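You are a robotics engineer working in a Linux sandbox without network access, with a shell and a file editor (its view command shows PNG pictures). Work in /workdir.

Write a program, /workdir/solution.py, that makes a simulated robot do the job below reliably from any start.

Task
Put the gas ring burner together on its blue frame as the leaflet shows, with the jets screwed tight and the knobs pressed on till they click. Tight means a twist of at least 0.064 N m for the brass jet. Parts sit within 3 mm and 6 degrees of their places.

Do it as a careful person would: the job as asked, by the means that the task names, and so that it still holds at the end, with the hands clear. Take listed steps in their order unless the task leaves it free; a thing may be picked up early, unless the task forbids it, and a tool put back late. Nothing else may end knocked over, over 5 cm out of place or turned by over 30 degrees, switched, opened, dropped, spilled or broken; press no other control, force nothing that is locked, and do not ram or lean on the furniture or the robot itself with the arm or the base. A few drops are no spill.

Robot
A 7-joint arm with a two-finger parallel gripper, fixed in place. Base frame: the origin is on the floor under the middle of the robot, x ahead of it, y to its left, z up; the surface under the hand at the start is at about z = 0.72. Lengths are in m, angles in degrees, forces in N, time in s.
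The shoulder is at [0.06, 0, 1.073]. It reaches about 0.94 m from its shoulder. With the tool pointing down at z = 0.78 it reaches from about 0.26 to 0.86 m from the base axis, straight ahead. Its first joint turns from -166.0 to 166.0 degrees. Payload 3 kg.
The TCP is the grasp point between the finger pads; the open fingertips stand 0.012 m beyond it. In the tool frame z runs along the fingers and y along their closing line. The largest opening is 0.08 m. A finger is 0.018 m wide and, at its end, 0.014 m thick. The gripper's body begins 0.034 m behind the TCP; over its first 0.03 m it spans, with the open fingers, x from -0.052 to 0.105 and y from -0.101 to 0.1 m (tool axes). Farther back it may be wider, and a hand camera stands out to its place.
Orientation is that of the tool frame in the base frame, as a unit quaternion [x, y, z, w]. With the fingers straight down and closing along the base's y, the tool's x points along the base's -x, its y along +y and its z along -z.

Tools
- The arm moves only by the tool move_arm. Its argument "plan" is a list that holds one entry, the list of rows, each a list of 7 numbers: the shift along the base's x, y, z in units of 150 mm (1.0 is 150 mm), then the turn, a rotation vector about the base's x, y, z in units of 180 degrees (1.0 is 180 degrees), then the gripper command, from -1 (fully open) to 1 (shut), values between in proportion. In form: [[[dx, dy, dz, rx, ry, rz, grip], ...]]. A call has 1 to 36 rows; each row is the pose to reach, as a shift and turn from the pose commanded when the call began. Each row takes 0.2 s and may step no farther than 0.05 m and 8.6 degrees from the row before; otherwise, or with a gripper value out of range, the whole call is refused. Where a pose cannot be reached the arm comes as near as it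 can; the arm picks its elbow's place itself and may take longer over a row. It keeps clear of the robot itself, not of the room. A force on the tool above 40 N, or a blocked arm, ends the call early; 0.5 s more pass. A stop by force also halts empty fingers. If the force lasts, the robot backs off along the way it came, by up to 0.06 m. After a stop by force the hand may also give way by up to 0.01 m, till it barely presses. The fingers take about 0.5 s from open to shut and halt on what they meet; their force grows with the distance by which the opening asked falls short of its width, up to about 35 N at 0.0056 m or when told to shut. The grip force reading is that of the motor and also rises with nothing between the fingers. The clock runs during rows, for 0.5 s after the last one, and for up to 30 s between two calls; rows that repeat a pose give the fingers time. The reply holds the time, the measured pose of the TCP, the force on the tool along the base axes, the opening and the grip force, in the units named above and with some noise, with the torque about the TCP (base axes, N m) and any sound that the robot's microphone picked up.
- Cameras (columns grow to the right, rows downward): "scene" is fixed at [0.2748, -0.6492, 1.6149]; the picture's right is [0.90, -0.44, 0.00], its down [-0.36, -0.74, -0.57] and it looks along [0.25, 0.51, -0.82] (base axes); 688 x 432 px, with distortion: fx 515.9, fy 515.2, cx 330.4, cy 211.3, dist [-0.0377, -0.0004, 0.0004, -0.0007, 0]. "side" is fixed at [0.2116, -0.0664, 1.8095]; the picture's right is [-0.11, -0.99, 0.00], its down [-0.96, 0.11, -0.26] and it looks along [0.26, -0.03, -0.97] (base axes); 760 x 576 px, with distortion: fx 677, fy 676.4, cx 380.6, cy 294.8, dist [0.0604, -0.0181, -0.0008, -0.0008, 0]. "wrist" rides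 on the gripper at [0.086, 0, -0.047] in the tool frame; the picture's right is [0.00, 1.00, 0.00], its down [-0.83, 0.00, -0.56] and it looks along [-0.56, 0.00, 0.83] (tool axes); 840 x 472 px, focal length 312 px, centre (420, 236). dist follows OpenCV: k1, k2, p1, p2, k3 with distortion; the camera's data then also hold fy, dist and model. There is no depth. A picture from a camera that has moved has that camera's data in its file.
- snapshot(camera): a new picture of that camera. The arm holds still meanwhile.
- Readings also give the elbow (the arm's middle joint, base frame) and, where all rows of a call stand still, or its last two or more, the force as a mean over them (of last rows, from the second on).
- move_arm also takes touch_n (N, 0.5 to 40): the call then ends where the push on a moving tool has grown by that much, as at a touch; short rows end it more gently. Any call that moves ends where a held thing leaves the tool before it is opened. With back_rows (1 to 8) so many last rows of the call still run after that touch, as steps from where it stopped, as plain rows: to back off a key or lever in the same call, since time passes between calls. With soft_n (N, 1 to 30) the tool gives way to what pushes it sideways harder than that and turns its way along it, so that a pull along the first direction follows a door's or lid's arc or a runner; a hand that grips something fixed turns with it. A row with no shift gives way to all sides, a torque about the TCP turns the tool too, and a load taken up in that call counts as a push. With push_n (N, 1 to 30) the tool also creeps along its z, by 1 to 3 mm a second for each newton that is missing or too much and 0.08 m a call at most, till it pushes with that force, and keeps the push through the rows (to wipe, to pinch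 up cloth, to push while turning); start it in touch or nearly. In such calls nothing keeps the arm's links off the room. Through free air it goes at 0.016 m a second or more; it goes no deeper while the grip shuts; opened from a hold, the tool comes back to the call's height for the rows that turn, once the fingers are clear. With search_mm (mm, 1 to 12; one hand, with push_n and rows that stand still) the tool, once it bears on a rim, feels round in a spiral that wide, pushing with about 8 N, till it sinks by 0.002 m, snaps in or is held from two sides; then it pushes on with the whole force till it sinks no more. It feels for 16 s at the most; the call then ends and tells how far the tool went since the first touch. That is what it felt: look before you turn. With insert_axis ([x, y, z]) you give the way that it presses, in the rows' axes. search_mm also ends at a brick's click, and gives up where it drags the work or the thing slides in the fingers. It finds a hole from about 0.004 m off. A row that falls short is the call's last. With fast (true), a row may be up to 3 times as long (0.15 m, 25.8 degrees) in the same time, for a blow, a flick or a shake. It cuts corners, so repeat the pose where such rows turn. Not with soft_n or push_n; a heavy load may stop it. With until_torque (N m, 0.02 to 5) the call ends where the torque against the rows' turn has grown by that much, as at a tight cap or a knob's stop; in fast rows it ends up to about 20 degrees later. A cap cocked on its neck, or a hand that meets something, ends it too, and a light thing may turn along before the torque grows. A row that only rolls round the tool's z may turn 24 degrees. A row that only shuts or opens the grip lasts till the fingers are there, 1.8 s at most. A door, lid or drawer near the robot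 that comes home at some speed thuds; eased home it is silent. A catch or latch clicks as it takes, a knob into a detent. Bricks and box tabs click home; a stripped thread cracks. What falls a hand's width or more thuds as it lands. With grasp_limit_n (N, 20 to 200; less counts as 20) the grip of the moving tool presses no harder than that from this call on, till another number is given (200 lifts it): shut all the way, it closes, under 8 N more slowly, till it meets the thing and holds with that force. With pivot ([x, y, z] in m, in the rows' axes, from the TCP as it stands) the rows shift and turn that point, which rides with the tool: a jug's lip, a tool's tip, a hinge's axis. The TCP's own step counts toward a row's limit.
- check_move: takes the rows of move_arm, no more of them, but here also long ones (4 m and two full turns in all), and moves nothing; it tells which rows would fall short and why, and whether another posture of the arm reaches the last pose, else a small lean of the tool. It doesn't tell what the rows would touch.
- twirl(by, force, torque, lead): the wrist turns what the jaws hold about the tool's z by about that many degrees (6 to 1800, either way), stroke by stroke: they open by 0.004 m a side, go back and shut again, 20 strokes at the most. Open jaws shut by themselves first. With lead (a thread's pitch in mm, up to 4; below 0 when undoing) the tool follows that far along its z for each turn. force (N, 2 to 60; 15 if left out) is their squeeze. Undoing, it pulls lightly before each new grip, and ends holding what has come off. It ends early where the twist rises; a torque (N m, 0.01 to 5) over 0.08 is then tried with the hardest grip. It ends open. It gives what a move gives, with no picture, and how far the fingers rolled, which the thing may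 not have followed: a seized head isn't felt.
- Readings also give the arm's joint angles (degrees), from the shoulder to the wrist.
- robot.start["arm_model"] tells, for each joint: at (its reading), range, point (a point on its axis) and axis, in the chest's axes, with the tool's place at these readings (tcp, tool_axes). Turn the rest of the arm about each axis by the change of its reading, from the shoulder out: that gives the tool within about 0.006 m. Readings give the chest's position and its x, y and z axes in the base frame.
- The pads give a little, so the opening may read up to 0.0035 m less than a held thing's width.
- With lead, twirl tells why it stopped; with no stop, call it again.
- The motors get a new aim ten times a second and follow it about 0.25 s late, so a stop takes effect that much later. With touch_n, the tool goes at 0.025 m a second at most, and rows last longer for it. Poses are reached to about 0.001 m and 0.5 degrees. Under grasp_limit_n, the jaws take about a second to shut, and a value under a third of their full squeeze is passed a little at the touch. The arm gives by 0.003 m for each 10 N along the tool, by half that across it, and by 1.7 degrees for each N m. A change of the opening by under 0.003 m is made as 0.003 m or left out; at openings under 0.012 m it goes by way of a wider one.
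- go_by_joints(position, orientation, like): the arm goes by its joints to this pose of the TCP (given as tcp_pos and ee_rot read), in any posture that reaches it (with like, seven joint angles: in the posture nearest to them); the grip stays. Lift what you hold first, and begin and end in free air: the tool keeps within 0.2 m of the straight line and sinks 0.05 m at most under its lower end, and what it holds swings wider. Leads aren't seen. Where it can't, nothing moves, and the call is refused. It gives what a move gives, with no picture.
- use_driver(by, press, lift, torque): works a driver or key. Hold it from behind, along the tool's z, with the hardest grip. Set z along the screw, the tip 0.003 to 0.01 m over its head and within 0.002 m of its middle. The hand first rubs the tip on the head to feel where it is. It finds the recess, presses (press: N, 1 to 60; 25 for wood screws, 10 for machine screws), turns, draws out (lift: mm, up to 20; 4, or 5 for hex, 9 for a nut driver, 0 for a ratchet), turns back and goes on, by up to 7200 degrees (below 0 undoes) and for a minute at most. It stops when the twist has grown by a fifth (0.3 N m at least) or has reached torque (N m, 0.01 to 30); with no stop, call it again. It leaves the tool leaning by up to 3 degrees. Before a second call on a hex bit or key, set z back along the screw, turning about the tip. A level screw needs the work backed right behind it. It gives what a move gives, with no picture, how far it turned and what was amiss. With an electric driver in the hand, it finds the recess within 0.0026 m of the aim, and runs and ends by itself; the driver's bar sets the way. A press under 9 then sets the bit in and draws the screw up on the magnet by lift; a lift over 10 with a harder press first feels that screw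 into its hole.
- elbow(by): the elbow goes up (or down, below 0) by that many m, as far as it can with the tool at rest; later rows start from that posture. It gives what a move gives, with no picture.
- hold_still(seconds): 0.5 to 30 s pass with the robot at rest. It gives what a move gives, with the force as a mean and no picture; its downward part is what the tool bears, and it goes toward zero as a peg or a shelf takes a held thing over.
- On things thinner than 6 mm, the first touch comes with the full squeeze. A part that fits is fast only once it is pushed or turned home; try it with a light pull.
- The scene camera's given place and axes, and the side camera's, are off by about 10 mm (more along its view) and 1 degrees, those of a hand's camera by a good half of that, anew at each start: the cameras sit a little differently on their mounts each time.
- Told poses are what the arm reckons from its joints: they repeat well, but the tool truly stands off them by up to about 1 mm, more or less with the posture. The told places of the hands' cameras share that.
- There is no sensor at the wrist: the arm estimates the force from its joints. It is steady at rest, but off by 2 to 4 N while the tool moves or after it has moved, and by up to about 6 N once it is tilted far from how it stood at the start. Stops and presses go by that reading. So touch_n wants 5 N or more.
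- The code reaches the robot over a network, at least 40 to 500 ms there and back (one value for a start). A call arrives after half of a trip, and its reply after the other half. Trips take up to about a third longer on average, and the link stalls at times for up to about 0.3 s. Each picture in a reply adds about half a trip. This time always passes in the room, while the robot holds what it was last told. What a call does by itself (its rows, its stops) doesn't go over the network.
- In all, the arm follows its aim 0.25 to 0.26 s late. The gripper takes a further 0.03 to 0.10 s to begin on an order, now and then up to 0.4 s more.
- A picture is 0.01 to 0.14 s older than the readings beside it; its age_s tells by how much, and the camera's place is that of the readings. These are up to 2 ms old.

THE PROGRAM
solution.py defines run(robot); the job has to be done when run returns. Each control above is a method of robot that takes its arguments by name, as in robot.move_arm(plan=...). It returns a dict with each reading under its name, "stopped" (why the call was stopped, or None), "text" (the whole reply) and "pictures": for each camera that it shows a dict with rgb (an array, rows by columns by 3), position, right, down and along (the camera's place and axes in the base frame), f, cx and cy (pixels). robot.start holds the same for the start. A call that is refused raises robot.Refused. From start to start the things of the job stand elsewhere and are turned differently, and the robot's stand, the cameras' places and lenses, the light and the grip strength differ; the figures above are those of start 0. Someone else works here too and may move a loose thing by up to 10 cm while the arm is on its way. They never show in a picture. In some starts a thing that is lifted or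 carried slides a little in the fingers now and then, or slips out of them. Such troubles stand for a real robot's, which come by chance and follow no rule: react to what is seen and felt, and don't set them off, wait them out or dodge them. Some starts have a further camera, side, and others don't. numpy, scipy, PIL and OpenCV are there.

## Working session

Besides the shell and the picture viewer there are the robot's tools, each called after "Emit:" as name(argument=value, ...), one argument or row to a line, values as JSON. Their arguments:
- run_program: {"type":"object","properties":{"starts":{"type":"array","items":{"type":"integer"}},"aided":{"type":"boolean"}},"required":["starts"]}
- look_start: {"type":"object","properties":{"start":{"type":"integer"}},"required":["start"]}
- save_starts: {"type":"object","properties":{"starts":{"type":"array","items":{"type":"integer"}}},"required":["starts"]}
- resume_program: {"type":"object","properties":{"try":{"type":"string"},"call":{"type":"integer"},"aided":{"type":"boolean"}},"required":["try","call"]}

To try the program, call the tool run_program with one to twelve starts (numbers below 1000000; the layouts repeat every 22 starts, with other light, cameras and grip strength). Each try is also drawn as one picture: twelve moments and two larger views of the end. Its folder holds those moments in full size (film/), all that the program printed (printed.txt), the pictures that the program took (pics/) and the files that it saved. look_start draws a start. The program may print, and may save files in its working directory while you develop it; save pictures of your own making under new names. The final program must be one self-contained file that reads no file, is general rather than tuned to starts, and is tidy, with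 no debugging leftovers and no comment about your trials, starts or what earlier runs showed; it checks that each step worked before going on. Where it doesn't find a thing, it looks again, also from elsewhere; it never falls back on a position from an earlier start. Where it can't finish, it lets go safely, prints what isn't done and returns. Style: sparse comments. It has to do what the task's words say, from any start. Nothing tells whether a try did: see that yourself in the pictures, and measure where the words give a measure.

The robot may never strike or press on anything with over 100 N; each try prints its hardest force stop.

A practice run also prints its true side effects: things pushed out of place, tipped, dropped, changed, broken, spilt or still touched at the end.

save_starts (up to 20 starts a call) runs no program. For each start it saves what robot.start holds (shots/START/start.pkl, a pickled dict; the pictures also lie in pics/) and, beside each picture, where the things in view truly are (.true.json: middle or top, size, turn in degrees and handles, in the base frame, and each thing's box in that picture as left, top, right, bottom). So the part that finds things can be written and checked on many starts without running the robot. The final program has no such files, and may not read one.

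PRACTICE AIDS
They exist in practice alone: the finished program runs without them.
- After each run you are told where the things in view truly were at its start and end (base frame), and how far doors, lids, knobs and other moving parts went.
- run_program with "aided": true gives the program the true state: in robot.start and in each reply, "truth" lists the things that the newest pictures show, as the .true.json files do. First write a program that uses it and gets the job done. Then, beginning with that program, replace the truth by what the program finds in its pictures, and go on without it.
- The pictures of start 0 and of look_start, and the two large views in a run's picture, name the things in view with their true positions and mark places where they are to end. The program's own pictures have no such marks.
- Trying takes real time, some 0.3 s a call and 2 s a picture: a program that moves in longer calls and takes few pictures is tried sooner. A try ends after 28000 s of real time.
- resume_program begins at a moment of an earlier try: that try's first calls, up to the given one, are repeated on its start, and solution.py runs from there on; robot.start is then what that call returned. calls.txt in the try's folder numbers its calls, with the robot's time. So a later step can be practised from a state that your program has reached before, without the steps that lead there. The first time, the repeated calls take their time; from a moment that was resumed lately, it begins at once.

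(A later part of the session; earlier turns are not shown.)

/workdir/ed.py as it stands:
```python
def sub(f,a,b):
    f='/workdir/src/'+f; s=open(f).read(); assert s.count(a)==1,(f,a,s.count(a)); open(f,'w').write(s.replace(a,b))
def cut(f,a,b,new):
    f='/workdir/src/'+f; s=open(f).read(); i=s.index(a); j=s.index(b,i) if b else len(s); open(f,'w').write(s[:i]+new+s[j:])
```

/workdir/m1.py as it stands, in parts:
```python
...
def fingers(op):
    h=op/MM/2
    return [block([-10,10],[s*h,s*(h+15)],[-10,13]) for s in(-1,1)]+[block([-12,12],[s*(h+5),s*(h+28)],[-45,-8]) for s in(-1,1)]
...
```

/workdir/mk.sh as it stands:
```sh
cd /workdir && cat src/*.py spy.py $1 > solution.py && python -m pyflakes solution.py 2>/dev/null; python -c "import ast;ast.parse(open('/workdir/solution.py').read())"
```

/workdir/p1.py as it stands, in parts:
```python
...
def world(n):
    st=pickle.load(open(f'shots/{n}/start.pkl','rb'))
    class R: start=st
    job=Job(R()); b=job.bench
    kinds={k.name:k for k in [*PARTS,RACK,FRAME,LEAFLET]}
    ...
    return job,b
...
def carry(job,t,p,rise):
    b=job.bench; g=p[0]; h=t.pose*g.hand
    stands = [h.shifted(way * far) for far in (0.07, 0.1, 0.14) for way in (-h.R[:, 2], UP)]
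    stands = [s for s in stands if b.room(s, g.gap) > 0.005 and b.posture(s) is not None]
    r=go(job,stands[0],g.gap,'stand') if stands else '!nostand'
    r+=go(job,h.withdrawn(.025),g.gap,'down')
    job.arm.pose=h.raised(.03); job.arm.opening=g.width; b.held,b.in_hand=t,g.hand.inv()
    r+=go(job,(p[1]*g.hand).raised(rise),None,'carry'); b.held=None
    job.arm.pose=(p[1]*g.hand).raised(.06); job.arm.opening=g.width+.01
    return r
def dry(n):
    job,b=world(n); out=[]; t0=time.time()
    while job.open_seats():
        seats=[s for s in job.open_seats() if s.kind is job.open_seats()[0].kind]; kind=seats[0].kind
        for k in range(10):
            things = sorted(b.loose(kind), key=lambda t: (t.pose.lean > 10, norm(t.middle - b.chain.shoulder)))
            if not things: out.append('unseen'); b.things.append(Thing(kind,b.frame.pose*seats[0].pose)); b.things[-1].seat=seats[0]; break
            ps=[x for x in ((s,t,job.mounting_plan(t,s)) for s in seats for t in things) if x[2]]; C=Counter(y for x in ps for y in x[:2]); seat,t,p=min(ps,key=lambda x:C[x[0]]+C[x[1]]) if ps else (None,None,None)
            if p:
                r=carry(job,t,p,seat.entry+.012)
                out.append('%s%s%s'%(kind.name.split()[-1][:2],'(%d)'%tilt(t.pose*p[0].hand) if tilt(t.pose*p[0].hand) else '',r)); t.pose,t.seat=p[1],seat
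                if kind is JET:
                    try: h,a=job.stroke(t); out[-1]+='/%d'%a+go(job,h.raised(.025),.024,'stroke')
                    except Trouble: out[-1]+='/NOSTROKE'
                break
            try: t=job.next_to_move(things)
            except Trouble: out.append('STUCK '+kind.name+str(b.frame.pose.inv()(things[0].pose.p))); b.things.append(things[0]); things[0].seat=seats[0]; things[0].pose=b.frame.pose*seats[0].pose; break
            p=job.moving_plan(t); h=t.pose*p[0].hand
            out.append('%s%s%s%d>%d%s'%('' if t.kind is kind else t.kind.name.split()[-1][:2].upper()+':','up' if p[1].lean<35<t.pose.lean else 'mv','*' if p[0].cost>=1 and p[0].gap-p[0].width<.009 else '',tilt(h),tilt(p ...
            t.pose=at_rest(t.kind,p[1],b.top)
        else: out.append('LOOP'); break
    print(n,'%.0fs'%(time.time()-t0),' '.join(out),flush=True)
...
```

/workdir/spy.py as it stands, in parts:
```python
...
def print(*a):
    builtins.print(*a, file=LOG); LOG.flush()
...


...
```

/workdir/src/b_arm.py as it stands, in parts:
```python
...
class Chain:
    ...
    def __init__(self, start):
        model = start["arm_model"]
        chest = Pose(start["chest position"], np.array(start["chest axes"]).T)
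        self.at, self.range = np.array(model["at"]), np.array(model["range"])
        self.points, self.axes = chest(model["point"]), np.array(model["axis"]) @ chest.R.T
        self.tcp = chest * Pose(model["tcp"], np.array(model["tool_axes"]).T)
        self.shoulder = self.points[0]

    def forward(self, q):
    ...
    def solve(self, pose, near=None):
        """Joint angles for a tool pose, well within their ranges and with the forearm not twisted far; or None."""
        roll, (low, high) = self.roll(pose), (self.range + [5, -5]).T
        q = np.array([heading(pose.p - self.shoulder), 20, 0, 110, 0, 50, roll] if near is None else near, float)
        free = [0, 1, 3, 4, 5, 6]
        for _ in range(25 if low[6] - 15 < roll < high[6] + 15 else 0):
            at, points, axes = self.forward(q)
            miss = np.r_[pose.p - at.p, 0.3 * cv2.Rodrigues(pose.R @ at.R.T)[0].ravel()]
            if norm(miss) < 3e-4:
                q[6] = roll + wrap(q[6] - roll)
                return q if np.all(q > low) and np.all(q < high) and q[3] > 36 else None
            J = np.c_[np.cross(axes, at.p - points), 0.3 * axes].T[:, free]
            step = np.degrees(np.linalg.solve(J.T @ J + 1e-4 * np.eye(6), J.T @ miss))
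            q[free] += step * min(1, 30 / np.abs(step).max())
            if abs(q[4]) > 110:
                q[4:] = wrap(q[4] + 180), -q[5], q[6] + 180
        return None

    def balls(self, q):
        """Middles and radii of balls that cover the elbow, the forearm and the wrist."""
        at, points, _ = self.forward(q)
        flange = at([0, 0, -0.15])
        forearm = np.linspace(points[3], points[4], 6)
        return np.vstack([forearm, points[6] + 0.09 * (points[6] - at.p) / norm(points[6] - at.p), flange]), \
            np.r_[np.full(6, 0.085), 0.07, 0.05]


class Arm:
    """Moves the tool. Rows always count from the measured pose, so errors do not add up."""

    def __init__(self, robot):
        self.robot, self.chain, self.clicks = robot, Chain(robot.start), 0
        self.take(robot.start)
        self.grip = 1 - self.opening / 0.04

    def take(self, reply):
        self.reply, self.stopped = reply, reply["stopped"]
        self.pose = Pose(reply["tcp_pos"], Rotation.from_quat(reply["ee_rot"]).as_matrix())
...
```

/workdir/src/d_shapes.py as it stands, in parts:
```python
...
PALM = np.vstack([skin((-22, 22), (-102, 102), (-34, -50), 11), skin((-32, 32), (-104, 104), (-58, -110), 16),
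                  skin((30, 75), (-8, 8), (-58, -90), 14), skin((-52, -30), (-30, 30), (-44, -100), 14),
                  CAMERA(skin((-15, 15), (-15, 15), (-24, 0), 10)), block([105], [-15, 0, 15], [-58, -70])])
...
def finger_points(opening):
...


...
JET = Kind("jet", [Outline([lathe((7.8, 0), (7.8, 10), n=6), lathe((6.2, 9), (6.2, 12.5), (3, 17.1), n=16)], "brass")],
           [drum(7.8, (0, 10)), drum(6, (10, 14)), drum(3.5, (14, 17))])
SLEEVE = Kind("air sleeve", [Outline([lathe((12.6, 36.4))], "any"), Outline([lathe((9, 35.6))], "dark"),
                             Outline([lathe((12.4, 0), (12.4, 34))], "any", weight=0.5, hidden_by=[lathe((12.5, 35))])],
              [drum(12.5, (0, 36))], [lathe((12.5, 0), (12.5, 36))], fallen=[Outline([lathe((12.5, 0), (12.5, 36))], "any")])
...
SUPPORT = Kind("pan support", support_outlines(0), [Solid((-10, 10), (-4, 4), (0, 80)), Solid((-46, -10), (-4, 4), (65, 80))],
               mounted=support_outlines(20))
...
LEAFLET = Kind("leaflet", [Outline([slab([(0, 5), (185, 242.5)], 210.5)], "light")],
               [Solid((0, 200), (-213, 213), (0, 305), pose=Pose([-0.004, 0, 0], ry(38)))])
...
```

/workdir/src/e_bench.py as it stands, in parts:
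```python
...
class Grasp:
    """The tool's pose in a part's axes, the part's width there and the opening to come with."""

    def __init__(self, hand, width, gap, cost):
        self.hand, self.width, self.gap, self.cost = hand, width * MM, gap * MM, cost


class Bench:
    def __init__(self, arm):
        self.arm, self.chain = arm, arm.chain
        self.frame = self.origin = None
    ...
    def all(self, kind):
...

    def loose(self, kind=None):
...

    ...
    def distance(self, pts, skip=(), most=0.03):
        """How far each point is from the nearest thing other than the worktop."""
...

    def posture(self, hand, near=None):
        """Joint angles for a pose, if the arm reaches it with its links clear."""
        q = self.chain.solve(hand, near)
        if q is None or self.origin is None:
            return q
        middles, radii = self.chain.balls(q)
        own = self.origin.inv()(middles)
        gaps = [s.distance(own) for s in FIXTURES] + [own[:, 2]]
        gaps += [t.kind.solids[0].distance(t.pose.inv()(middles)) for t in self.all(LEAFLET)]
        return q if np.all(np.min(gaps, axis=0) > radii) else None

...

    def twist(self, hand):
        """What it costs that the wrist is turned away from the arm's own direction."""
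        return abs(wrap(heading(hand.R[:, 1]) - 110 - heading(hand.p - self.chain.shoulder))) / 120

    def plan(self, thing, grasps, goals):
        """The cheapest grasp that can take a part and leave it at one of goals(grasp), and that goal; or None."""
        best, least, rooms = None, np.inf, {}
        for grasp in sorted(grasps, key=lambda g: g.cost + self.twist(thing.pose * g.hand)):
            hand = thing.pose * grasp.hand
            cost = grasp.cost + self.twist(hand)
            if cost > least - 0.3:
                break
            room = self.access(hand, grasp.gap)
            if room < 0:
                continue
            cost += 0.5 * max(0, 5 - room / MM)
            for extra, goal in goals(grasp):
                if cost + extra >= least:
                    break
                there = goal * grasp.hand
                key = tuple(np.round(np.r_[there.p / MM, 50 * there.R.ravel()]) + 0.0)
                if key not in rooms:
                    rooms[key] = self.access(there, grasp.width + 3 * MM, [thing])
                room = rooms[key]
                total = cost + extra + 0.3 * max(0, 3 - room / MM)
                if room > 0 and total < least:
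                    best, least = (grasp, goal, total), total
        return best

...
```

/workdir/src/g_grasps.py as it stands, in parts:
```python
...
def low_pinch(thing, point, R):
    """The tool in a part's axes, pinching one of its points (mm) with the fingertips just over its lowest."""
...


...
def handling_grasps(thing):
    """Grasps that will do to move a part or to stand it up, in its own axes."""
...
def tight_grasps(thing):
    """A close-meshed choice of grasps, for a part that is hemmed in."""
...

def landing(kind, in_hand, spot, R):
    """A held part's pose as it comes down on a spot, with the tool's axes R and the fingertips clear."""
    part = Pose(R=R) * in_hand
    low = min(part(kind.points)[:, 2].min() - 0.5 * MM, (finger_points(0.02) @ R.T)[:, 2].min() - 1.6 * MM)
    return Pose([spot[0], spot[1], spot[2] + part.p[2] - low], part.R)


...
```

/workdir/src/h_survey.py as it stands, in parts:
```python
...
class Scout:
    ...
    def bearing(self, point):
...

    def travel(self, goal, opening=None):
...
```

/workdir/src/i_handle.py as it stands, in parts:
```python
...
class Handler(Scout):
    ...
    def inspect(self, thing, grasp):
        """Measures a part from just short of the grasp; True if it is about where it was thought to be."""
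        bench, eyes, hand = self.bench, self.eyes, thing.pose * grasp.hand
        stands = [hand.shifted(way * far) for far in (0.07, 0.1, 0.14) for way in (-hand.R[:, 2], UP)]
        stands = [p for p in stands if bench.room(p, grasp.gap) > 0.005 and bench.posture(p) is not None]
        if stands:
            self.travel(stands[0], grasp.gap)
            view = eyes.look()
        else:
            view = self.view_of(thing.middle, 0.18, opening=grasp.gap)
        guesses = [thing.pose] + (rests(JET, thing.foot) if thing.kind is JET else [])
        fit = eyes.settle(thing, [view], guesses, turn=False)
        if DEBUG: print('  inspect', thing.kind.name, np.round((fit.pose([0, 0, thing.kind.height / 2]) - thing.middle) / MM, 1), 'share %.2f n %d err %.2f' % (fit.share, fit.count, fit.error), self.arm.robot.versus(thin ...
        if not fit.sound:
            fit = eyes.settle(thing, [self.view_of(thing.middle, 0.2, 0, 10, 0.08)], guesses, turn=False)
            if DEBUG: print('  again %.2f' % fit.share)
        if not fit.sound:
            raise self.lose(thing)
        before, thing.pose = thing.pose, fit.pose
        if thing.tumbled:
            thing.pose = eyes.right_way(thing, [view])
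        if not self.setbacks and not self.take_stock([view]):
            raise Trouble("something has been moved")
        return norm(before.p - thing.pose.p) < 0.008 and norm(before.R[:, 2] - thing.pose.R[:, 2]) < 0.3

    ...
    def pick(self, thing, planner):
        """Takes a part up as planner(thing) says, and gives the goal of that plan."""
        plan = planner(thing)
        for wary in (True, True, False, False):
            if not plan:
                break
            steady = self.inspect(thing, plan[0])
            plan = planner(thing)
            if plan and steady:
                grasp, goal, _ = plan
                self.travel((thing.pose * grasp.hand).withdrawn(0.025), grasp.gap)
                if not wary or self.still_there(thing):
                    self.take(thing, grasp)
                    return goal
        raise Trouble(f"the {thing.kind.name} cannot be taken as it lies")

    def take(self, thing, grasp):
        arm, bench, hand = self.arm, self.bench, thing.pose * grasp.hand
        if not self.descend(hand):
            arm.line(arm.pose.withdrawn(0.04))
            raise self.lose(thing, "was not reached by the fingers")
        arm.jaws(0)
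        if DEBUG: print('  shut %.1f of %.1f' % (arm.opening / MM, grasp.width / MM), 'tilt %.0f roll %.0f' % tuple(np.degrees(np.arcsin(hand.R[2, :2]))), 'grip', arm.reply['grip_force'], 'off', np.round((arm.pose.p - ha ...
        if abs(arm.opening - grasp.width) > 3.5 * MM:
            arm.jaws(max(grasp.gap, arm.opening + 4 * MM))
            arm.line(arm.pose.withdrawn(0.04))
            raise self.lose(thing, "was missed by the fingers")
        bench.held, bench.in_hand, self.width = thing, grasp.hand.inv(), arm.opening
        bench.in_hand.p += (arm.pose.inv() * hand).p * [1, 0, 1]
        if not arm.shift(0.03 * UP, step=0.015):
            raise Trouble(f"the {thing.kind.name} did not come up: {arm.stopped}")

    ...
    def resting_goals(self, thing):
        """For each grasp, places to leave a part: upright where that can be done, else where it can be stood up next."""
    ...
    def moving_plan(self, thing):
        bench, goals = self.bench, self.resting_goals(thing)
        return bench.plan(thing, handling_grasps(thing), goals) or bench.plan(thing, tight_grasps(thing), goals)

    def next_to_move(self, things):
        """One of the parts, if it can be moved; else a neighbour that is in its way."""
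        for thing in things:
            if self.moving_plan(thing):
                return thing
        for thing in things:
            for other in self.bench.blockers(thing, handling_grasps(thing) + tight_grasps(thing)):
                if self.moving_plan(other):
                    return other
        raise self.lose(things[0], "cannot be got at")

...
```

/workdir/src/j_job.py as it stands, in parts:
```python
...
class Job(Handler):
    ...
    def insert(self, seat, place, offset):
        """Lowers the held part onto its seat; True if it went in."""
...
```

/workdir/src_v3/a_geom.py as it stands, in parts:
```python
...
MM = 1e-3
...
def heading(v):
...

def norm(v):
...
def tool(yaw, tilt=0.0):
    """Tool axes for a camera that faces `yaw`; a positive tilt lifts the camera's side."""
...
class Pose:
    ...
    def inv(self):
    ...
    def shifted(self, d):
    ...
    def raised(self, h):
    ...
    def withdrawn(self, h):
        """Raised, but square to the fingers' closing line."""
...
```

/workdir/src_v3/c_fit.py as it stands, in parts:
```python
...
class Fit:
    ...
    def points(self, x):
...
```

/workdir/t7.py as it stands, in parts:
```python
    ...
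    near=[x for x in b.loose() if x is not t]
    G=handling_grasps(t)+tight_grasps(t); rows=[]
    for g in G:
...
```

View /workdir/v/m.png

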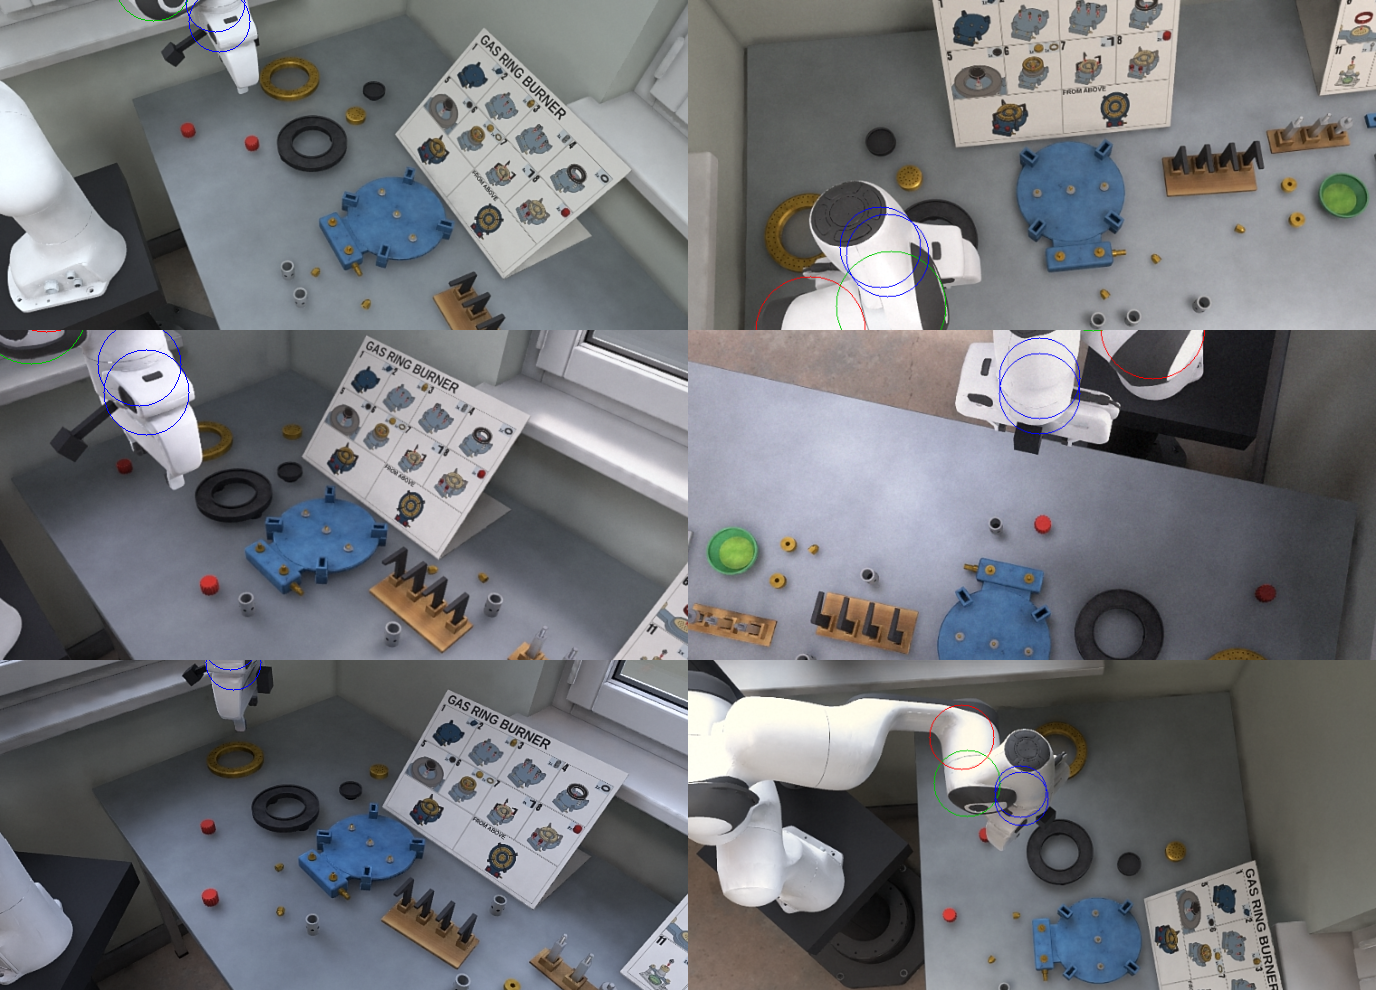

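```bash
cd /workdir && export OMP_NUM_THREADS=1 && cp -r src src_v4 && cat ed.py && cat > /tmp/e.py <<'E'
import sys; sys.path.insert(0,'/workdir')
from ed import *
sub('b_arm','''        self.shoulder = self.points[0]
''','''        self.shoulder, elbow, wrist = self.points[[0, 3, 4]]
        self.span, self.wrist = norm(elbow - self.shoulder) + norm(wrist - elbow), self.tcp.inv()(wrist)

    def spare(self, pose):
        """How much farther the arm could stretch than a tool pose needs."""
        x, y, z = (self.shoulder - pose.p) @ pose.R
        return self.span - np.hypot(np.hypot(x, y) - norm(self.wrist[:2]), z - self.wrist[2])
''')
sub('b_arm','''25 if low[6] - 15 < roll < high[6] + 15 else 0''','''25 if low[6] - 15 < roll < high[6] + 15 and self.spare(pose) > 0 else 0''')
cut('b_arm','''        at, points, _ = self.forward(q)
        flange''','''

class Arm:''','''        at, points, axes = self.forward(q)
        forearm = np.linspace(points[3], points[4], 6)
        middles = np.vstack([forearm, forearm[3:] + 0.075 * axes[5], at([[0, 0, -0.2], [0, 0, -0.14]])])
        return middles, np.array([0.09, 0.09, 0.085, 0.075, 0.065, 0.058, 0.06, 0.06, 0.058, 0.058, 0.05])
''')
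cut('e_bench','''    def posture(self''','''    def twist''','''    def posture(self, hand, near=None, skip=()):
        """Joint angles for a pose, if the arm reaches it with its links clear."""
        q = self.chain.solve(hand, near)
        if q is None or self.origin is None:
            return q
        middles, radii = self.chain.balls(q)
        height = (middles[:, 2] - radii).min() - self.top
        if height > 0.115:
            skip = [t for t in self.things if t.kind is not LEAFLET]
        return q if height > 0.01 and np.all(self.distance(middles, skip, 0.1) > radii) else None

    def access(self, hand, opening, skip=(), rise=0.09):
        """The least clearance on the way straight down to a pose; below zero if there is no way."""
        least = 1.0 if self.chain.spare(hand) > 0 else -1.0
        for h in np.linspace(0, rise, 4):
            if least < 1 * MM:
                return -1.0
            least = min(least, self.room(hand.withdrawn(h), opening, skip))
        q = self.posture(hand, skip=skip) if least >= 1 * MM else None
        return -1.0 if q is None or self.posture(hand.raised(rise), q, skip) is None else least

    def grip_room(self, thing, grasp, skip=()):
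        """The same for a grasp, with the way that the fingers sweep as they shut."""
        hand = thing.pose * grasp.start
        room = self.access(hand, grasp.gap, skip)
        for opening in np.arange(grasp.gap - 0.025, grasp.width - 0.012, -0.02) if room > 0 else ():
            room = min(room, self.room(hand, opening, [thing, *skip]))
        return room

''')
sub('e_bench','''    """The tool's pose in a part's axes, the part's width there and the opening to come with."""

    def __init__(self, hand, width, gap, cost):
        self.hand, self.width, self.gap, self.cost = hand, width * MM, gap * MM, cost
''','''    """The tool's pose in a part's axes, the part's width there and the opening to come with.

    With `aside` the tool comes down off the middle, so that the part is swept in between the fingers.
    """

    def __init__(self, hand, width, gap, cost, aside=0):
        self.hand, self.width, self.gap, self.cost = hand, width * MM, gap * MM, cost
        self.start = hand.shifted(aside * MM * hand.R[:, 1])
''')
sub('e_bench','''            hand = thing.pose * grasp.hand
            cost = grasp.cost + self.twist(hand)
            if cost > least - 0.3:
                break
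            room = self.access(hand, grasp.gap)
            if room < 0:''','''            cost = grasp.cost + self.twist(thing.pose * grasp.hand)
            if cost > least - 0.3:
                break
            room = self.grip_room(thing, grasp)
            if room < 1 * MM:''')
sub('e_bench','''            hand = thing.pose * grasp.hand
            room = self.access(hand, grasp.gap, near)
            if room > 2 * MM:
                those = [t for t in near if self.access(hand, grasp.gap, [o for o in near if o is not t]) < 0]''','''            room = self.grip_room(thing, grasp, near)
            if room > 2 * MM:
                those = [t for t in near if self.grip_room(thing, grasp, [o for o in near if o is not t]) < 1 * MM]''')
sub('g_grasps','''def landing(''','''def swept_grasps(thing):
    """Off-centre grasps, which gain reach and room for a part that slides without tipping."""
    if thing.kind is SUPPORT or thing.kind is SLEEVE and abs(thing.pose.lean - 90) > 45:
        return []
    level = [g for g in tight_grasps(thing) if abs((thing.pose.R @ g.hand.R)[2, 1]) < 0.02]
    return [Grasp(g.hand, g.width / MM, 78, g.cost, side * (39 - g.gap / MM / 2)) for g in level for side in (-1, 1)]


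def landing(''')
sub('i_handle','''        bench, eyes, hand = self.bench, self.eyes, thing.pose * grasp.hand''','''        bench, eyes, hand = self.bench, self.eyes, thing.pose * grasp.start''')
sub('i_handle','''self.travel((thing.pose * grasp.hand).withdrawn(0.025), grasp.gap)''','''self.travel((thing.pose * grasp.start).withdrawn(0.025), grasp.gap)''')
sub('i_handle','''        arm, bench, hand = self.arm, self.bench, thing.pose * grasp.hand''','''        arm, bench, hand = self.arm, self.bench, thing.pose * grasp.start''')
sub('i_handle','''        bench, goals = self.bench, self.resting_goals(thing)
        return bench.plan(thing, handling_grasps(thing), goals) or bench.plan(thing, tight_grasps(thing), goals)
''','''        goals = self.resting_goals(thing)
        plans = (self.bench.plan(thing, grasps(thing), goals) for grasps in (handling_grasps, tight_grasps, swept_grasps))
        return next(filter(None, plans), None)
''')
sub('i_handle','''handling_grasps(thing) + tight_grasps(thing)):''','''handling_grasps(thing) + tight_grasps(thing) + swept_grasps(thing)):''')
E
python /tmp/e.py && sed -i 's/b=job.bench; g=p\[0\]; h=t.pose\*g.hand/b=job.bench; g=p[0]; h=t.pose*g.start/; s/p=job.moving_plan(t); h=t.pose\*p\[0\].hand/p=job.moving_plan(t); h=t.pose*p[0].start/; s/'"'"'\*'"'"' if p\[0\].cost>=1/'"'"'SWEEP'"'"' if p[0].gap>.077 else '"'"'*'"'"' if p[0].cost>=1/' p1.py && sh mk.sh && (python p1.py 9 & python p1.py 14; wait)
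```

```text
def sub(f,a,b):
    f='/workdir/src/'+f; s=open(f).read(); assert s.count(a)==1,(f,a,s.count(a)); open(f,'w').write(s.replace(a,b))
def cut(f,a,b,new):
    f='/workdir/src/'+f; s=open(f).read(); i=s.index(a); j=s.index(b,i) if b else len(s); open(f,'w').write(s[:i]+new+s[j:])Traceback (most recent call last):
  File "/tmp/e.py", line 3, in <module>
    sub('b_arm','''        self.shoulder = self.points[0]
    ~~~^^^^^^^^^^^^^^^^^^^^^^^^^^^^^^^^^^^^^^^^^^^^^^^^^^
    ''','''        self.shoulder, elbow, wrist = self.points[[0, 3, 4]]
    ^^^^^^^^^^^^^^^^^^^^^^^^^^^^^^^^^^^^^^^^^^^^^^^^^^^^^^^^^^^^^^^^^^^
    ...<5 lines>...
            return self.span - np.hypot(np.hypot(x, y) - norm(self.wrist[:2]), z - self.wrist[2])
            ^^^^^^^^^^^^^^^^^^^^^^^^^^^^^^^^^^^^^^^^^^^^^^^^^^^^^^^^^^^^^^^^^^^^^^^^^^^^^^^^^^^^^
    ''')
    ^^^^
  File "/workdir/ed.py", line 2, in sub
    f='/workdir/src/'+f; s=open(f).read(); assert s.count(a)==1,(f,a,s.count(a)); open(f,'w').write(s.replace(a,b))
                           ~~~~^^^
FileNotFoundError: [Errno 2] No such file or directory: '/workdir/src/b_arm'
```

```bash
cd /workdir && export OMP_NUM_THREADS=1 && sed -i "s#f='/workdir/src/'+f;#f='/workdir/src/'+f.removesuffix('.py')+'.py';#" ed.py && python /tmp/e.py && sed -i 's/b=job.bench; g=p\[0\]; h=t.pose\*g.hand/b=job.bench; g=p[0]; h=t.pose*g.start/; s/p=job.moving_plan(t); h=t.pose\*p\[0\].hand/p=job.moving_plan(t); h=t.pose*p[0].start/; s/'"'"'\*'"'"' if p\[0\].cost>=1/'"'"'SWEEP'"'"' if p[0].gap>.077 else '"'"'*'"'"' if p[0].cost>=1/' p1.py && sh mk.sh && (python p1.py 9 & python p1.py 14; wait)
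```

```text
9 20s up35>-28 je/120 mv10>8[3] up35>-28 je/60 SU:mv0>0 SU:mv0>0 STUCK jet[ 0.0996 -0.2769  0.0068] sl sl mv*35>35[4] sl ri he cr cr su su su su kn kn
14 37s up-20>48[2] je/120 SU:mv0>0 mv0>-24[3] up45>-24 je/120 SU:mv0>0 SU:mv0>0 SU:mv0>0 mvSWEEP40>40[2] up-25>48 je/120 sl sl sl(-20) ri he cr cr su su su su kn kn
```

```bash
cd /workdir && export OMP_NUM_THREADS=1 && cat > t9.py <<'E'
from p1 import *
def who(b,h,gap,t):
    best=(1,'')
    for z in (0,.03,.06,.09):
        hh=h.withdrawn(z); pts=hh(np.vstack([finger_points(gap),PALM])); m=np.r_[np.zeros(len(finger_points(gap))),np.full(len(PALM),.003)]
        d=(hh(PALM)[:,2]-b.top-.003).min()
        if d<best[0]: best=(d,'T')
        for o in b.things:
            for s in o.kind.solids:
                d=(s.distance(o.pose.inv()(pts))-m).min()
                if d<best[0]: best=(d,{'pan support':'P','air sleeve':'S','leaflet':'L','rack':'R','jet':'J'}.get(o.kind.name,'o') if o is not t else 'j')
    return best
def links(b,h):
    q=b.chain.solve(h)
    if q is None: return '  - '
    m,r=b.chain.balls(q); d=b.distance(m,(),.12)-r
    return '%3.0f%s'%(d.min()/MM,'abcdefghijk'[d.argmin()])
if __name__=='__main__':
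  for n in map(int,sys.argv[1:]):
    job,b=world(n); inv=b.origin.inv()
    t=max(b.loose(JET),key=lambda t:norm(t.middle-b.chain.shoulder)); br=job.bearing(t.middle); print(n,'bearing',br,'along',heading(t.pose.R[:,2])-br)
    print(' '*7+''.join('%15d'%d for d in range(-20,81,10)))
    for base,tilts in ((0,(-15,-20,-25,-30)),(180,(15,20,25,30,35))):
      for tl in tilts:
        row=''
        for dy in range(-20,81,10):
            h=t.pose*low_pinch(t,(0,0,7),tool(br+base+dy,tl)); h=max((h.shifted(s*.0255*h.R[:,1]) for s in (-1,1)),key=b.chain.spare); s=b.chain.spare(h); d,w=who(b,h,.078,t)
            row+=' %3.0f %s %3.0f%s|'%(s/MM,links(b,h),d/MM,w)
        print('%3d %3d'%(base,tl),row)
E
python t9.py 9 14
```

```text
9 bearing -35.971578558604605 along 38.19913367255153
                   -20            -10              0             10             20             30             40             50             60             70             80
  0 -15  -14   -   -7P| -16   -   -6P| -20   -  -25L| -16   -  -12L| -14   -  -11L| -13   -   -5P| -14   -   -7P| -16   -   -6P| -21   -   -7P| -27   -   -7P| -34   -   -7P|
  0 -20   -2   -  -10R|  -4   -  -10R|  -8   -  -22L|  -4   -  -12L|  -2   -  -11L|  -2   -   -7R|  -4   -   -7P|  -8   -   -9R| -15   -   -7R| -23   -   -7P| -33   -   -7P|
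  0 -25    8  13k -11R|   6  10k -10R|   3  21f -19L|   6  17k -12L|   8  15k -12R|   7  11k -10R|   4   9k  -7R|  -1   -   -8R| -10   -  -10R| -20   -   -7R| -33   -   -6P|
  0 -30   16   6k -11R|  15   3k  -8R|  11   6f -16L|  15   7k -12L|  16   6k -11R|  15   2k -10R|  12   1k  -9R|   5   2k  -8R|  -5   -  -10R| -18   -   -9R| -33   -   -6P|
180  15  -14   -   -6L| -16   -   -5P| -20   -  -25L| -16   -  -12L| -14   -  -11L| -13   -   -1L| -14   -    4S| -16   -   -4P| -21   -   -6P| -27   -   -6P| -34   -   -7P|
180  20   -2   -   -7P|  -4   -   -6P|  -8   -  -22L|  -4   -  -12L|  -2   -  -11L|  -2   -   -0L|  -4   -   -3P|  -8   -   -7P| -15   -   -6P| -23   -   -7P| -33   -   -7P|
180  25    8  13k  -6P|   6  10k  -6P|   3  21f -19L|   6  17k -12L|   8   -  -10L|   7   -   -5P|   4   -   -5P|  -1   -   -7P| -10   -   -6P| -20   -   -7P| -33   -   -7P|
180  30   16   6k  -7P|  15   3k  -6P|  11   6f -16L|  15   7k -12L|  16   -   -9L|  15   -   -5P|  12   -   -6P|   5   -   -7P|  -5   -   -7P| -18   -   -6P| -33   -   -6P|
180  35   23  -4k  -7R|  21  -4i  -7P|  18  -7f -13L|  21   -  -13L|  23   -   -8L|  22   -   -6P|  18   -   -6P|  10   -   -7S|  -2   -   -7R| -17   -   -7P| -34   -   -7P|
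14 bearing -30.913593499164865 along 108.84113095328418
                   -20            -10              0             10             20             30             40             50             60             70             80
  0 -15  -15   -   -9S| -18   -  -10S| -22   -  -38L| -18   -  -36L| -15   -  -19L| -14   -   -2P| -15   -   -7P| -18   -   -3P| -22   -   -6P| -28   -   -4P| -35   -   -5P|
  0 -20   -4   -  -11L|  -6   -  -11S|  -9   -  -36L|  -5   -  -32L|  -4   -  -15L|  -4   -   -6R|  -6   -   -7R| -10   -   -9R| -16   -   -7P| -24   -   -7P| -34   -   -7P|
  0 -25    7  25i -11L|   5  24f -11S|   1   -  -37L|   5  22f -28L|   7  26f -11L|   6  27k  -8R|   3  24k -11R|  -3   -   -8R| -11   -  -11R| -21   -   -9R| -34   -   -7P|
  0 -30   15  13i -12L|  13   9f -11R|  10   7f -36L|  14   9f -25L|  15  15f -11R|  14  16k  -8R|  10  12k -11R|   3  12k  -9R|  -7   -  -11R| -19   -   -8R| -35   -   -7P|
180  15  -15   -   -9S| -18   -  -10S| -22   -  -38L| -18   -  -36L| -15   -  -19L| -14   -   -2L| -15   -    3L| -18   -    4j| -22   -   -2L| -28   -   -6L| -35   -   -5P|
180  20   -4   -  -11L|  -6   -  -11S|  -9   -  -36L|  -5   -  -32L|  -4   -  -15L|  -4   -   -1L|  -6   -    3L| -10   -    4j| -16   -    3P| -24   -   -7P| -34   -   -7P|
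180  25    7  25i -11L|   5  24f -11S|   1   -  -37L|   5  22f -28L|   7   -  -11L|   6   -   -1L|   3   -    3L|  -3   -    1P| -11   -    0P| -21   -   -6P| -34   -   -7P|
180  30   15  13i -12L|  13   9f -10S|  10   7f -36L|  14   9f -25L|  15   -   -8L|  14   -   -4S|  10   -    1S|   3   -   -6P|  -7   -   -4P| -19   -   -8S| -35   -  -10S|
180  35   22  -3i -13L|  20  -3f  -9S|  16  -7f -36L|  20   -  -21L|  22   -   -7S|  21   -   -7S|  16   -   -1S|   8   -   -6P|  -3   -   -5P| -18   -   -8S| -36   -  -11S|
```

```bash
cd /workdir && ls runs | tail -15; d=$(ls -d runs/018*31* 2>/dev/null); echo $d; ls $d; grep -v -e frame -e '   tw' $d/log.txt | sed -n 1,90p | cut -c1-200
```

```text
016_start0
017_start1
017_start3
018_start22
018_start23
018_start24
018_start25
018_start26
018_start27
018_start28
018_start29
018_start30
018_start31
018_start32
019_start14
runs/018_start31
calls.txt
film
film.png
hands.json
log.txt
pics
printed.txt
solution.py
states.json
texts.txt
truths.json
  leaflet [0.96 0.68 0.66 0.6  0.53 0.44]
MOUNT [0.08077260036206395, -0.005866368967962532, -0.04194839608655664, -27.164749059742018, -26.297063899505414, 87.57283155653336]
FRAME [0.6499529309578127, -0.22894169494817834, 0.7201228737968952, 0.08231687784002105]
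LEAFLET [0.7789156217192986, -0.23259855285264833, 0.7201228737968952, -1.6750850168084208]
  bosses 0.0 -0.64 next -0.02 n 28
  found outer ring [ 0.562 -0.013  0.72 ] 1 share 0.99 n 1085 err 0.29 True
  found large crown [0.863 0.125 0.72 ] 0 share 0.95 n 644 err 0.58 True
  found rack [ 0.665 -0.46   0.72 ] -4 share 0.87 n 535 err 0.61 True
  found support [ 0.669 -0.395  0.728] -4 share 0.60 n 214 err 0.42 True
  found support [ 0.663 -0.483  0.728] -5 share 0.74 n 207 err 0.42 True
  found support [ 0.66  -0.527  0.728] -5 share 0.76 n 292 err 0.44 True
  found support [ 0.666 -0.439  0.728] -4 share 0.78 n 120 err 0.37 True
  found inner head [ 0.42  -0.145  0.72 ] 0 share 1.00 n 505 err 0.30 True
  found small crown [0.432 0.132 0.72 ] 0 share 1.00 n 75 err 0.29 True
  found knob [0.615 0.214 0.72 ] 0 share 0.85 n 126 err 0.58 True
  found knob [0.419 0.025 0.72 ] 0 share 0.77 n 98 err 0.44 True
  found air sleeve [ 0.732 -0.559  0.72 ] 0 share 0.99 n 120 err 0.30 True
  found air sleeve [ 0.465 -0.411  0.72 ] 0 share 0.90 n 332 err 0.36 True
  found air sleeve [ 0.489 -0.601  0.72 ] 0 share 0.88 n 284 err 0.39 True
  found jet [ 0.372 -0.315  0.727] 106 share 0.98 n 132 err 0.43 True
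  found jet [ 0.723 -0.372  0.727] 153 share 0.99 n 130 err 0.37 True
  found jet [ 0.75  -0.506  0.727] 93 share 1.00 n 51 err 0.26 True
  found jet [ 0.725 -0.361  0.727] 36 share 0.52 n 63 err 0.62 False
[37 s, call 18] jet
  inspect jet [0.3 0.3 0. ] share 1.00 n 63 err 0.28 pic 20 TRUE [-0.3 -0.7  0.1] tilt 90/90
  close [-0. -0.  0.] 1.00 82 sight 8.1 pic 23 TRUE [-0.3 -0.7  0.1] tilt 90/90
  shut 14.8 of 15.2 tilt 35 roll 0 grip 36.0 off [ 0.2 -0.   0.5]
  held [ 0.1 -0.  -0. ] 0.75/0.66 [ 0.1 -0.2  0.4] 0.78/0.62 [ 0.8 -1.   4.5] 0.84/0.46 pic 29 TRUE [-0.4 -0.2  0.1] tilt 27/27
  inspect jet [-2.7 -0.4  0. ] share 1.00 n 57 err 0.26 pic 34 TRUE [-0.6 -0.5 -0.7] tilt 0/0
  close [-0.1 -0.2  0. ] 0.99 83 sight 9.3 pic 36 TRUE [-0.5 -0.2 -0.7] tilt 0/0
  shut 13.3 of 13.5 tilt 0 roll 0 grip 36.1 off [ 0.1  0.1 -0.3]
  held [-0.1 -0.   0. ] 0.98/0.47 [ 0.2 -0.2  0.2] 0.98/0.39 [ 0.7 -0.5 -0.9] 1.00/0.36 pic 41 TRUE [-0.1 -1.1  0.1] tilt 0/0
  down 4.2 True [ 1.1 -1.9  1.2]
  placed jet [-0.5 -0.   2.6] 1.00 73 pic 46 TRUE [ 0.2 -0.7  4.3] tilt 0/0
  stroke 120 from 50
  placed jet [ 0.  -0.   0.4] 0.99 68 pic 74 TRUE [-0.7 -0.5  0.3] tilt 0/0
[262 s, call 74] jet
  inspect jet [ 0.2 -0.3  0. ] share 1.00 n 59 err 0.31 pic 76 TRUE [-0.9 -0.6  0.1] tilt 90/90
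  close [ 0.7 -0.1  0. ] 0.93 76 sight 8.7 pic 78 TRUE [-1.5 -0.6  0.1] tilt 90/90
  shut 18.2 of 16.5 tilt 10 roll 0 grip 35.7 off [-0.3 -0.3 -0.5]
  held [-0.1 -0.   0. ] 0.84/0.65 [ 0.3 -0.6  1. ] 1.00/0.39 [ 0.6 -0.9  2.2] 1.00/0.27 pic 83 TRUE [-0.1 -1.  -0.3] tilt 90/89
  inspect jet [ 0.1 -0.7  0. ] share 1.00 n 63 err 0.26 pic 88 TRUE [-1.  -0.5  0.1] tilt 90/90
  close [0.2 0.5 0. ] 0.98 80 sight 8.1 pic 90 TRUE [-1.4 -0.9  0.1] tilt 90/90
  shut 14.8 of 15.2 tilt 35 roll 0 grip 35.8 off [ 0.3  0.2 -0.3]
  held [ 0.2 -0.  -0. ] 0.37/0.69 [-0.1 -0.6 -0.2] 0.82/0.52 [ 3.8 -0.8  3.3] 0.85/0.45 pic 96 TRUE [-0.4 -0.6  0.5] tilt 27/27
  inspect jet [-6.5  1.2  0. ] share 1.00 n 54 err 0.22 pic 101 TRUE [ 0.3 -1.2 -0.7] tilt 0/0
  close [ 0.1 -0.3  0. ] 1.00 83 sight 9.2 pic 103 TRUE [ 0.3 -0.9 -0.7] tilt 0/0
  shut 13.3 of 13.5 tilt 0 roll 0 grip 35.9 off [-0.2  0.3  0.8]
  held [-0.4 -0.1 -0. ] 0.94/0.53 [ 0.1 -0.5  0.1] 1.00/0.37 [ 0.5 -0.6 -1. ] 1.00/0.34 pic 108 TRUE [-0.2 -0.5  0.4] tilt 0/0
  down 4.6 True [ 1.4 -0.9 -0.4]
  placed jet [-0.3  0.3  2.6] 1.00 72 pic 113 TRUE [ 0.4 -0.4  4.3] tilt 0/0
  stroke 60 from -50
  placed jet [-0.2  0.1  0.7] 1.00 70 pic 166 TRUE [ 0.8 -0.4  0.3] tilt 0/0
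[584 s, call 166] jet
  inspect pan support [-0.3  0.3  0. ] share 0.84 n 118 err 0.41 pic 168 TRUE [-0.1 -0.8 -0.1] tilt 0/0 yaw 0
  close [0.2 0.  0. ] 0.79 155 sight 7.8 pic 170 TRUE [-0.3 -0.8 -0.1] tilt 0/0 yaw 0
  shut 8.0 of 8.0 tilt 0 roll 0 grip 35.9 off [0.2 0.4 0.8]
  held [-0.8 -0.1 -0.3] 1.00/0.27 [-0.5 -0.3 -0.4] 1.00/0.26 [-0.8 -0.2 -0.5] 1.00/0.21 pic 175 TRUE [ 0.2 -0.5  0.1] tilt 0/0 yaw -0
  inspect pan support [0.  0.2 0. ] share 0.88 n 121 err 0.45 pic 180 TRUE [-1.  -1.  -0.1] tilt 0/0 yaw 0
  close [-0.  -0.3  0. ] 0.81 156 sight 7.7 pic 182 TRUE [-1.  -0.7 -0.1] tilt 0/0 yaw 0
  shut 8.0 of 8.0 tilt 0 roll 0 grip 36.6 off [ 0.2 -0.1 -0.1]
  held [-0.5 -0.1 -0.3] 1.00/0.24 [-0.3 -0.2 -0.4] 1.00/0.21 [-0.4 -0.2 -0.4] 1.00/0.20 pic 187 TRUE [-0.3 -0.7 -0.2] tilt 0/0 yaw 0
Trying again: the jet cannot be got at
  hint jet [ 0.755 -0.505  0.729] 3.0
   best share 1.00
  hunted jet [ 0.758 -0.505  0.727] low 0.0 1.00/0.24 n 97 pic 202 TRUE [ 0.6 -0.2  0.1] tilt 90/90
[678 s, call 202] jet
  inspect pan support [0.4 0.4 0. ] share 0.82 n 114 err 0.38 pic 204 TRUE [-0.6 -0.8 -0.1] tilt 0/0 yaw 0
  close [ 0.1 -0.2  0. ] 0.79 154 sight 7.8 pic 206 TRUE [-0.7 -0.6 -0.1] tilt 0/0 yaw 0
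  shut 8.0 of 8.0 tilt 0 roll 0 grip 36.3 off [-0.4 -0.  -0.2]
  held [-0.2 -0.1 -0.5] 0.98/0.28 [-0.1 -0.2 -0.5] 0.97/0.22 [-0.1 -0.2 -0.6] 0.97/0.22 pic 211 TRUE [-0.4 -0.8 -0.3] tilt 0/0 yaw 1
  inspect jet [0.  0.6 0. ] share 1.00 n 63 err 0.29 pic 217 TRUE [-0.5  1.2  0.1] tilt 90/90
  close [-0.3  0.3  0. ] 1.00 82 sight 8.4 pic 219 TRUE [-0.8  1.3  0.1] tilt 90/90
  shut 17.1 of 16.5 tilt 25 roll 0 grip 35.9 off [-0.3 -0.5  0.1]
  held [0.1 0.  0. ] 0.70/0.55 [-0.1  0.4 -0. ] 0.66/0.57 [ 1.2 -0.9 -4.6] 0.99/0.41 pic 224 TRUE [-1.4 -1.4  0.1] tilt 90/90
MOVED #227 air sleeve [[0.465, -0.412, 0.738]] -> [0.411, -0.42, 0.738] 0
MOVED #228 air sleeve [[0.411, -0.42, 0.738]] -> [0.397, -0.422, 0.738] 0
  inspect jet [0.2 0.1 0. ] share 1.00 n 50 err 0.39 pic 230 TRUE [-0.6 -0.2  0.1] tilt 90/90
  close [0.5 0.2 0. ] 0.95 71 sight 10.2 pic 232 TRUE [-1.  -0.2  0.1] tilt 90/90
  shut 14.8 of 15.2 tilt -25 roll 0 grip 35.7 off [ 0.5 -0.6  0.1]
  held [-0.4 -0.  -0.1] 0.86/0.60 [-0.1 -2.3  0.2] 0.95/0.26 [-0.2 -2.3  0.6] 0.98/0.32 pic 238 TRUE [-0.2 -0.6 -0.4] tilt 17/17
  inspect jet [ 1.1 -4.   0. ] share 1.00 n 51 err 0.24 pic 243 TRUE [ 0.3 -0.6 -0.7] tilt 0/0
  close [ 0.5 -0.4  0. ] 1.00 72 sight 8.6 pic 245 TRUE [-0.2 -0.5 -0.7] tilt 0/0
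  shut 12.9 of 13.5 tilt 20 roll 0 grip 35.7 off [ 0.3 -0.4  0. ]
  held [-0.4 -0.   0.1] 0.85/0.45 [ 0.1 -0.8  0. ] 0.96/0.42 [ 1.4 -2.1 -2.2] 1.00/0.29 pic 250 TRUE [ 0.1 -0.9  0.1] tilt 0/0
  inspect jet [-0.3  0.1  0. ] share 1.00 n 50 err 0.32 pic 255 TRUE [-0.9 -0.4 -0.7] tilt 0/0
  close [0.3 0.2 0. ] 1.00 79 sight 8.9 pic 257 TRUE [-1.3 -0.3 -0.7] tilt 0/0
  shut 12.9 of 13.5 tilt 10 roll 0 grip 35.7 off [-0.  -0.2  0.5]
  held [-0.6 -0.1  0. ] 0.94/0.47 [ 0.  -0.7 -0. ] 0.98/0.32 [ 0.1 -0.7 -0.2] 0.98/0.32 pic 262 TRUE [ 0.5 -0.6 -0.6] tilt 0/0
  inspect jet [-0.1  0.3  0. ] share 1.00 n 57 err 0.21 pic 267 TRUE [ 0.3 -1.1 -0.7] tilt 0/0
```

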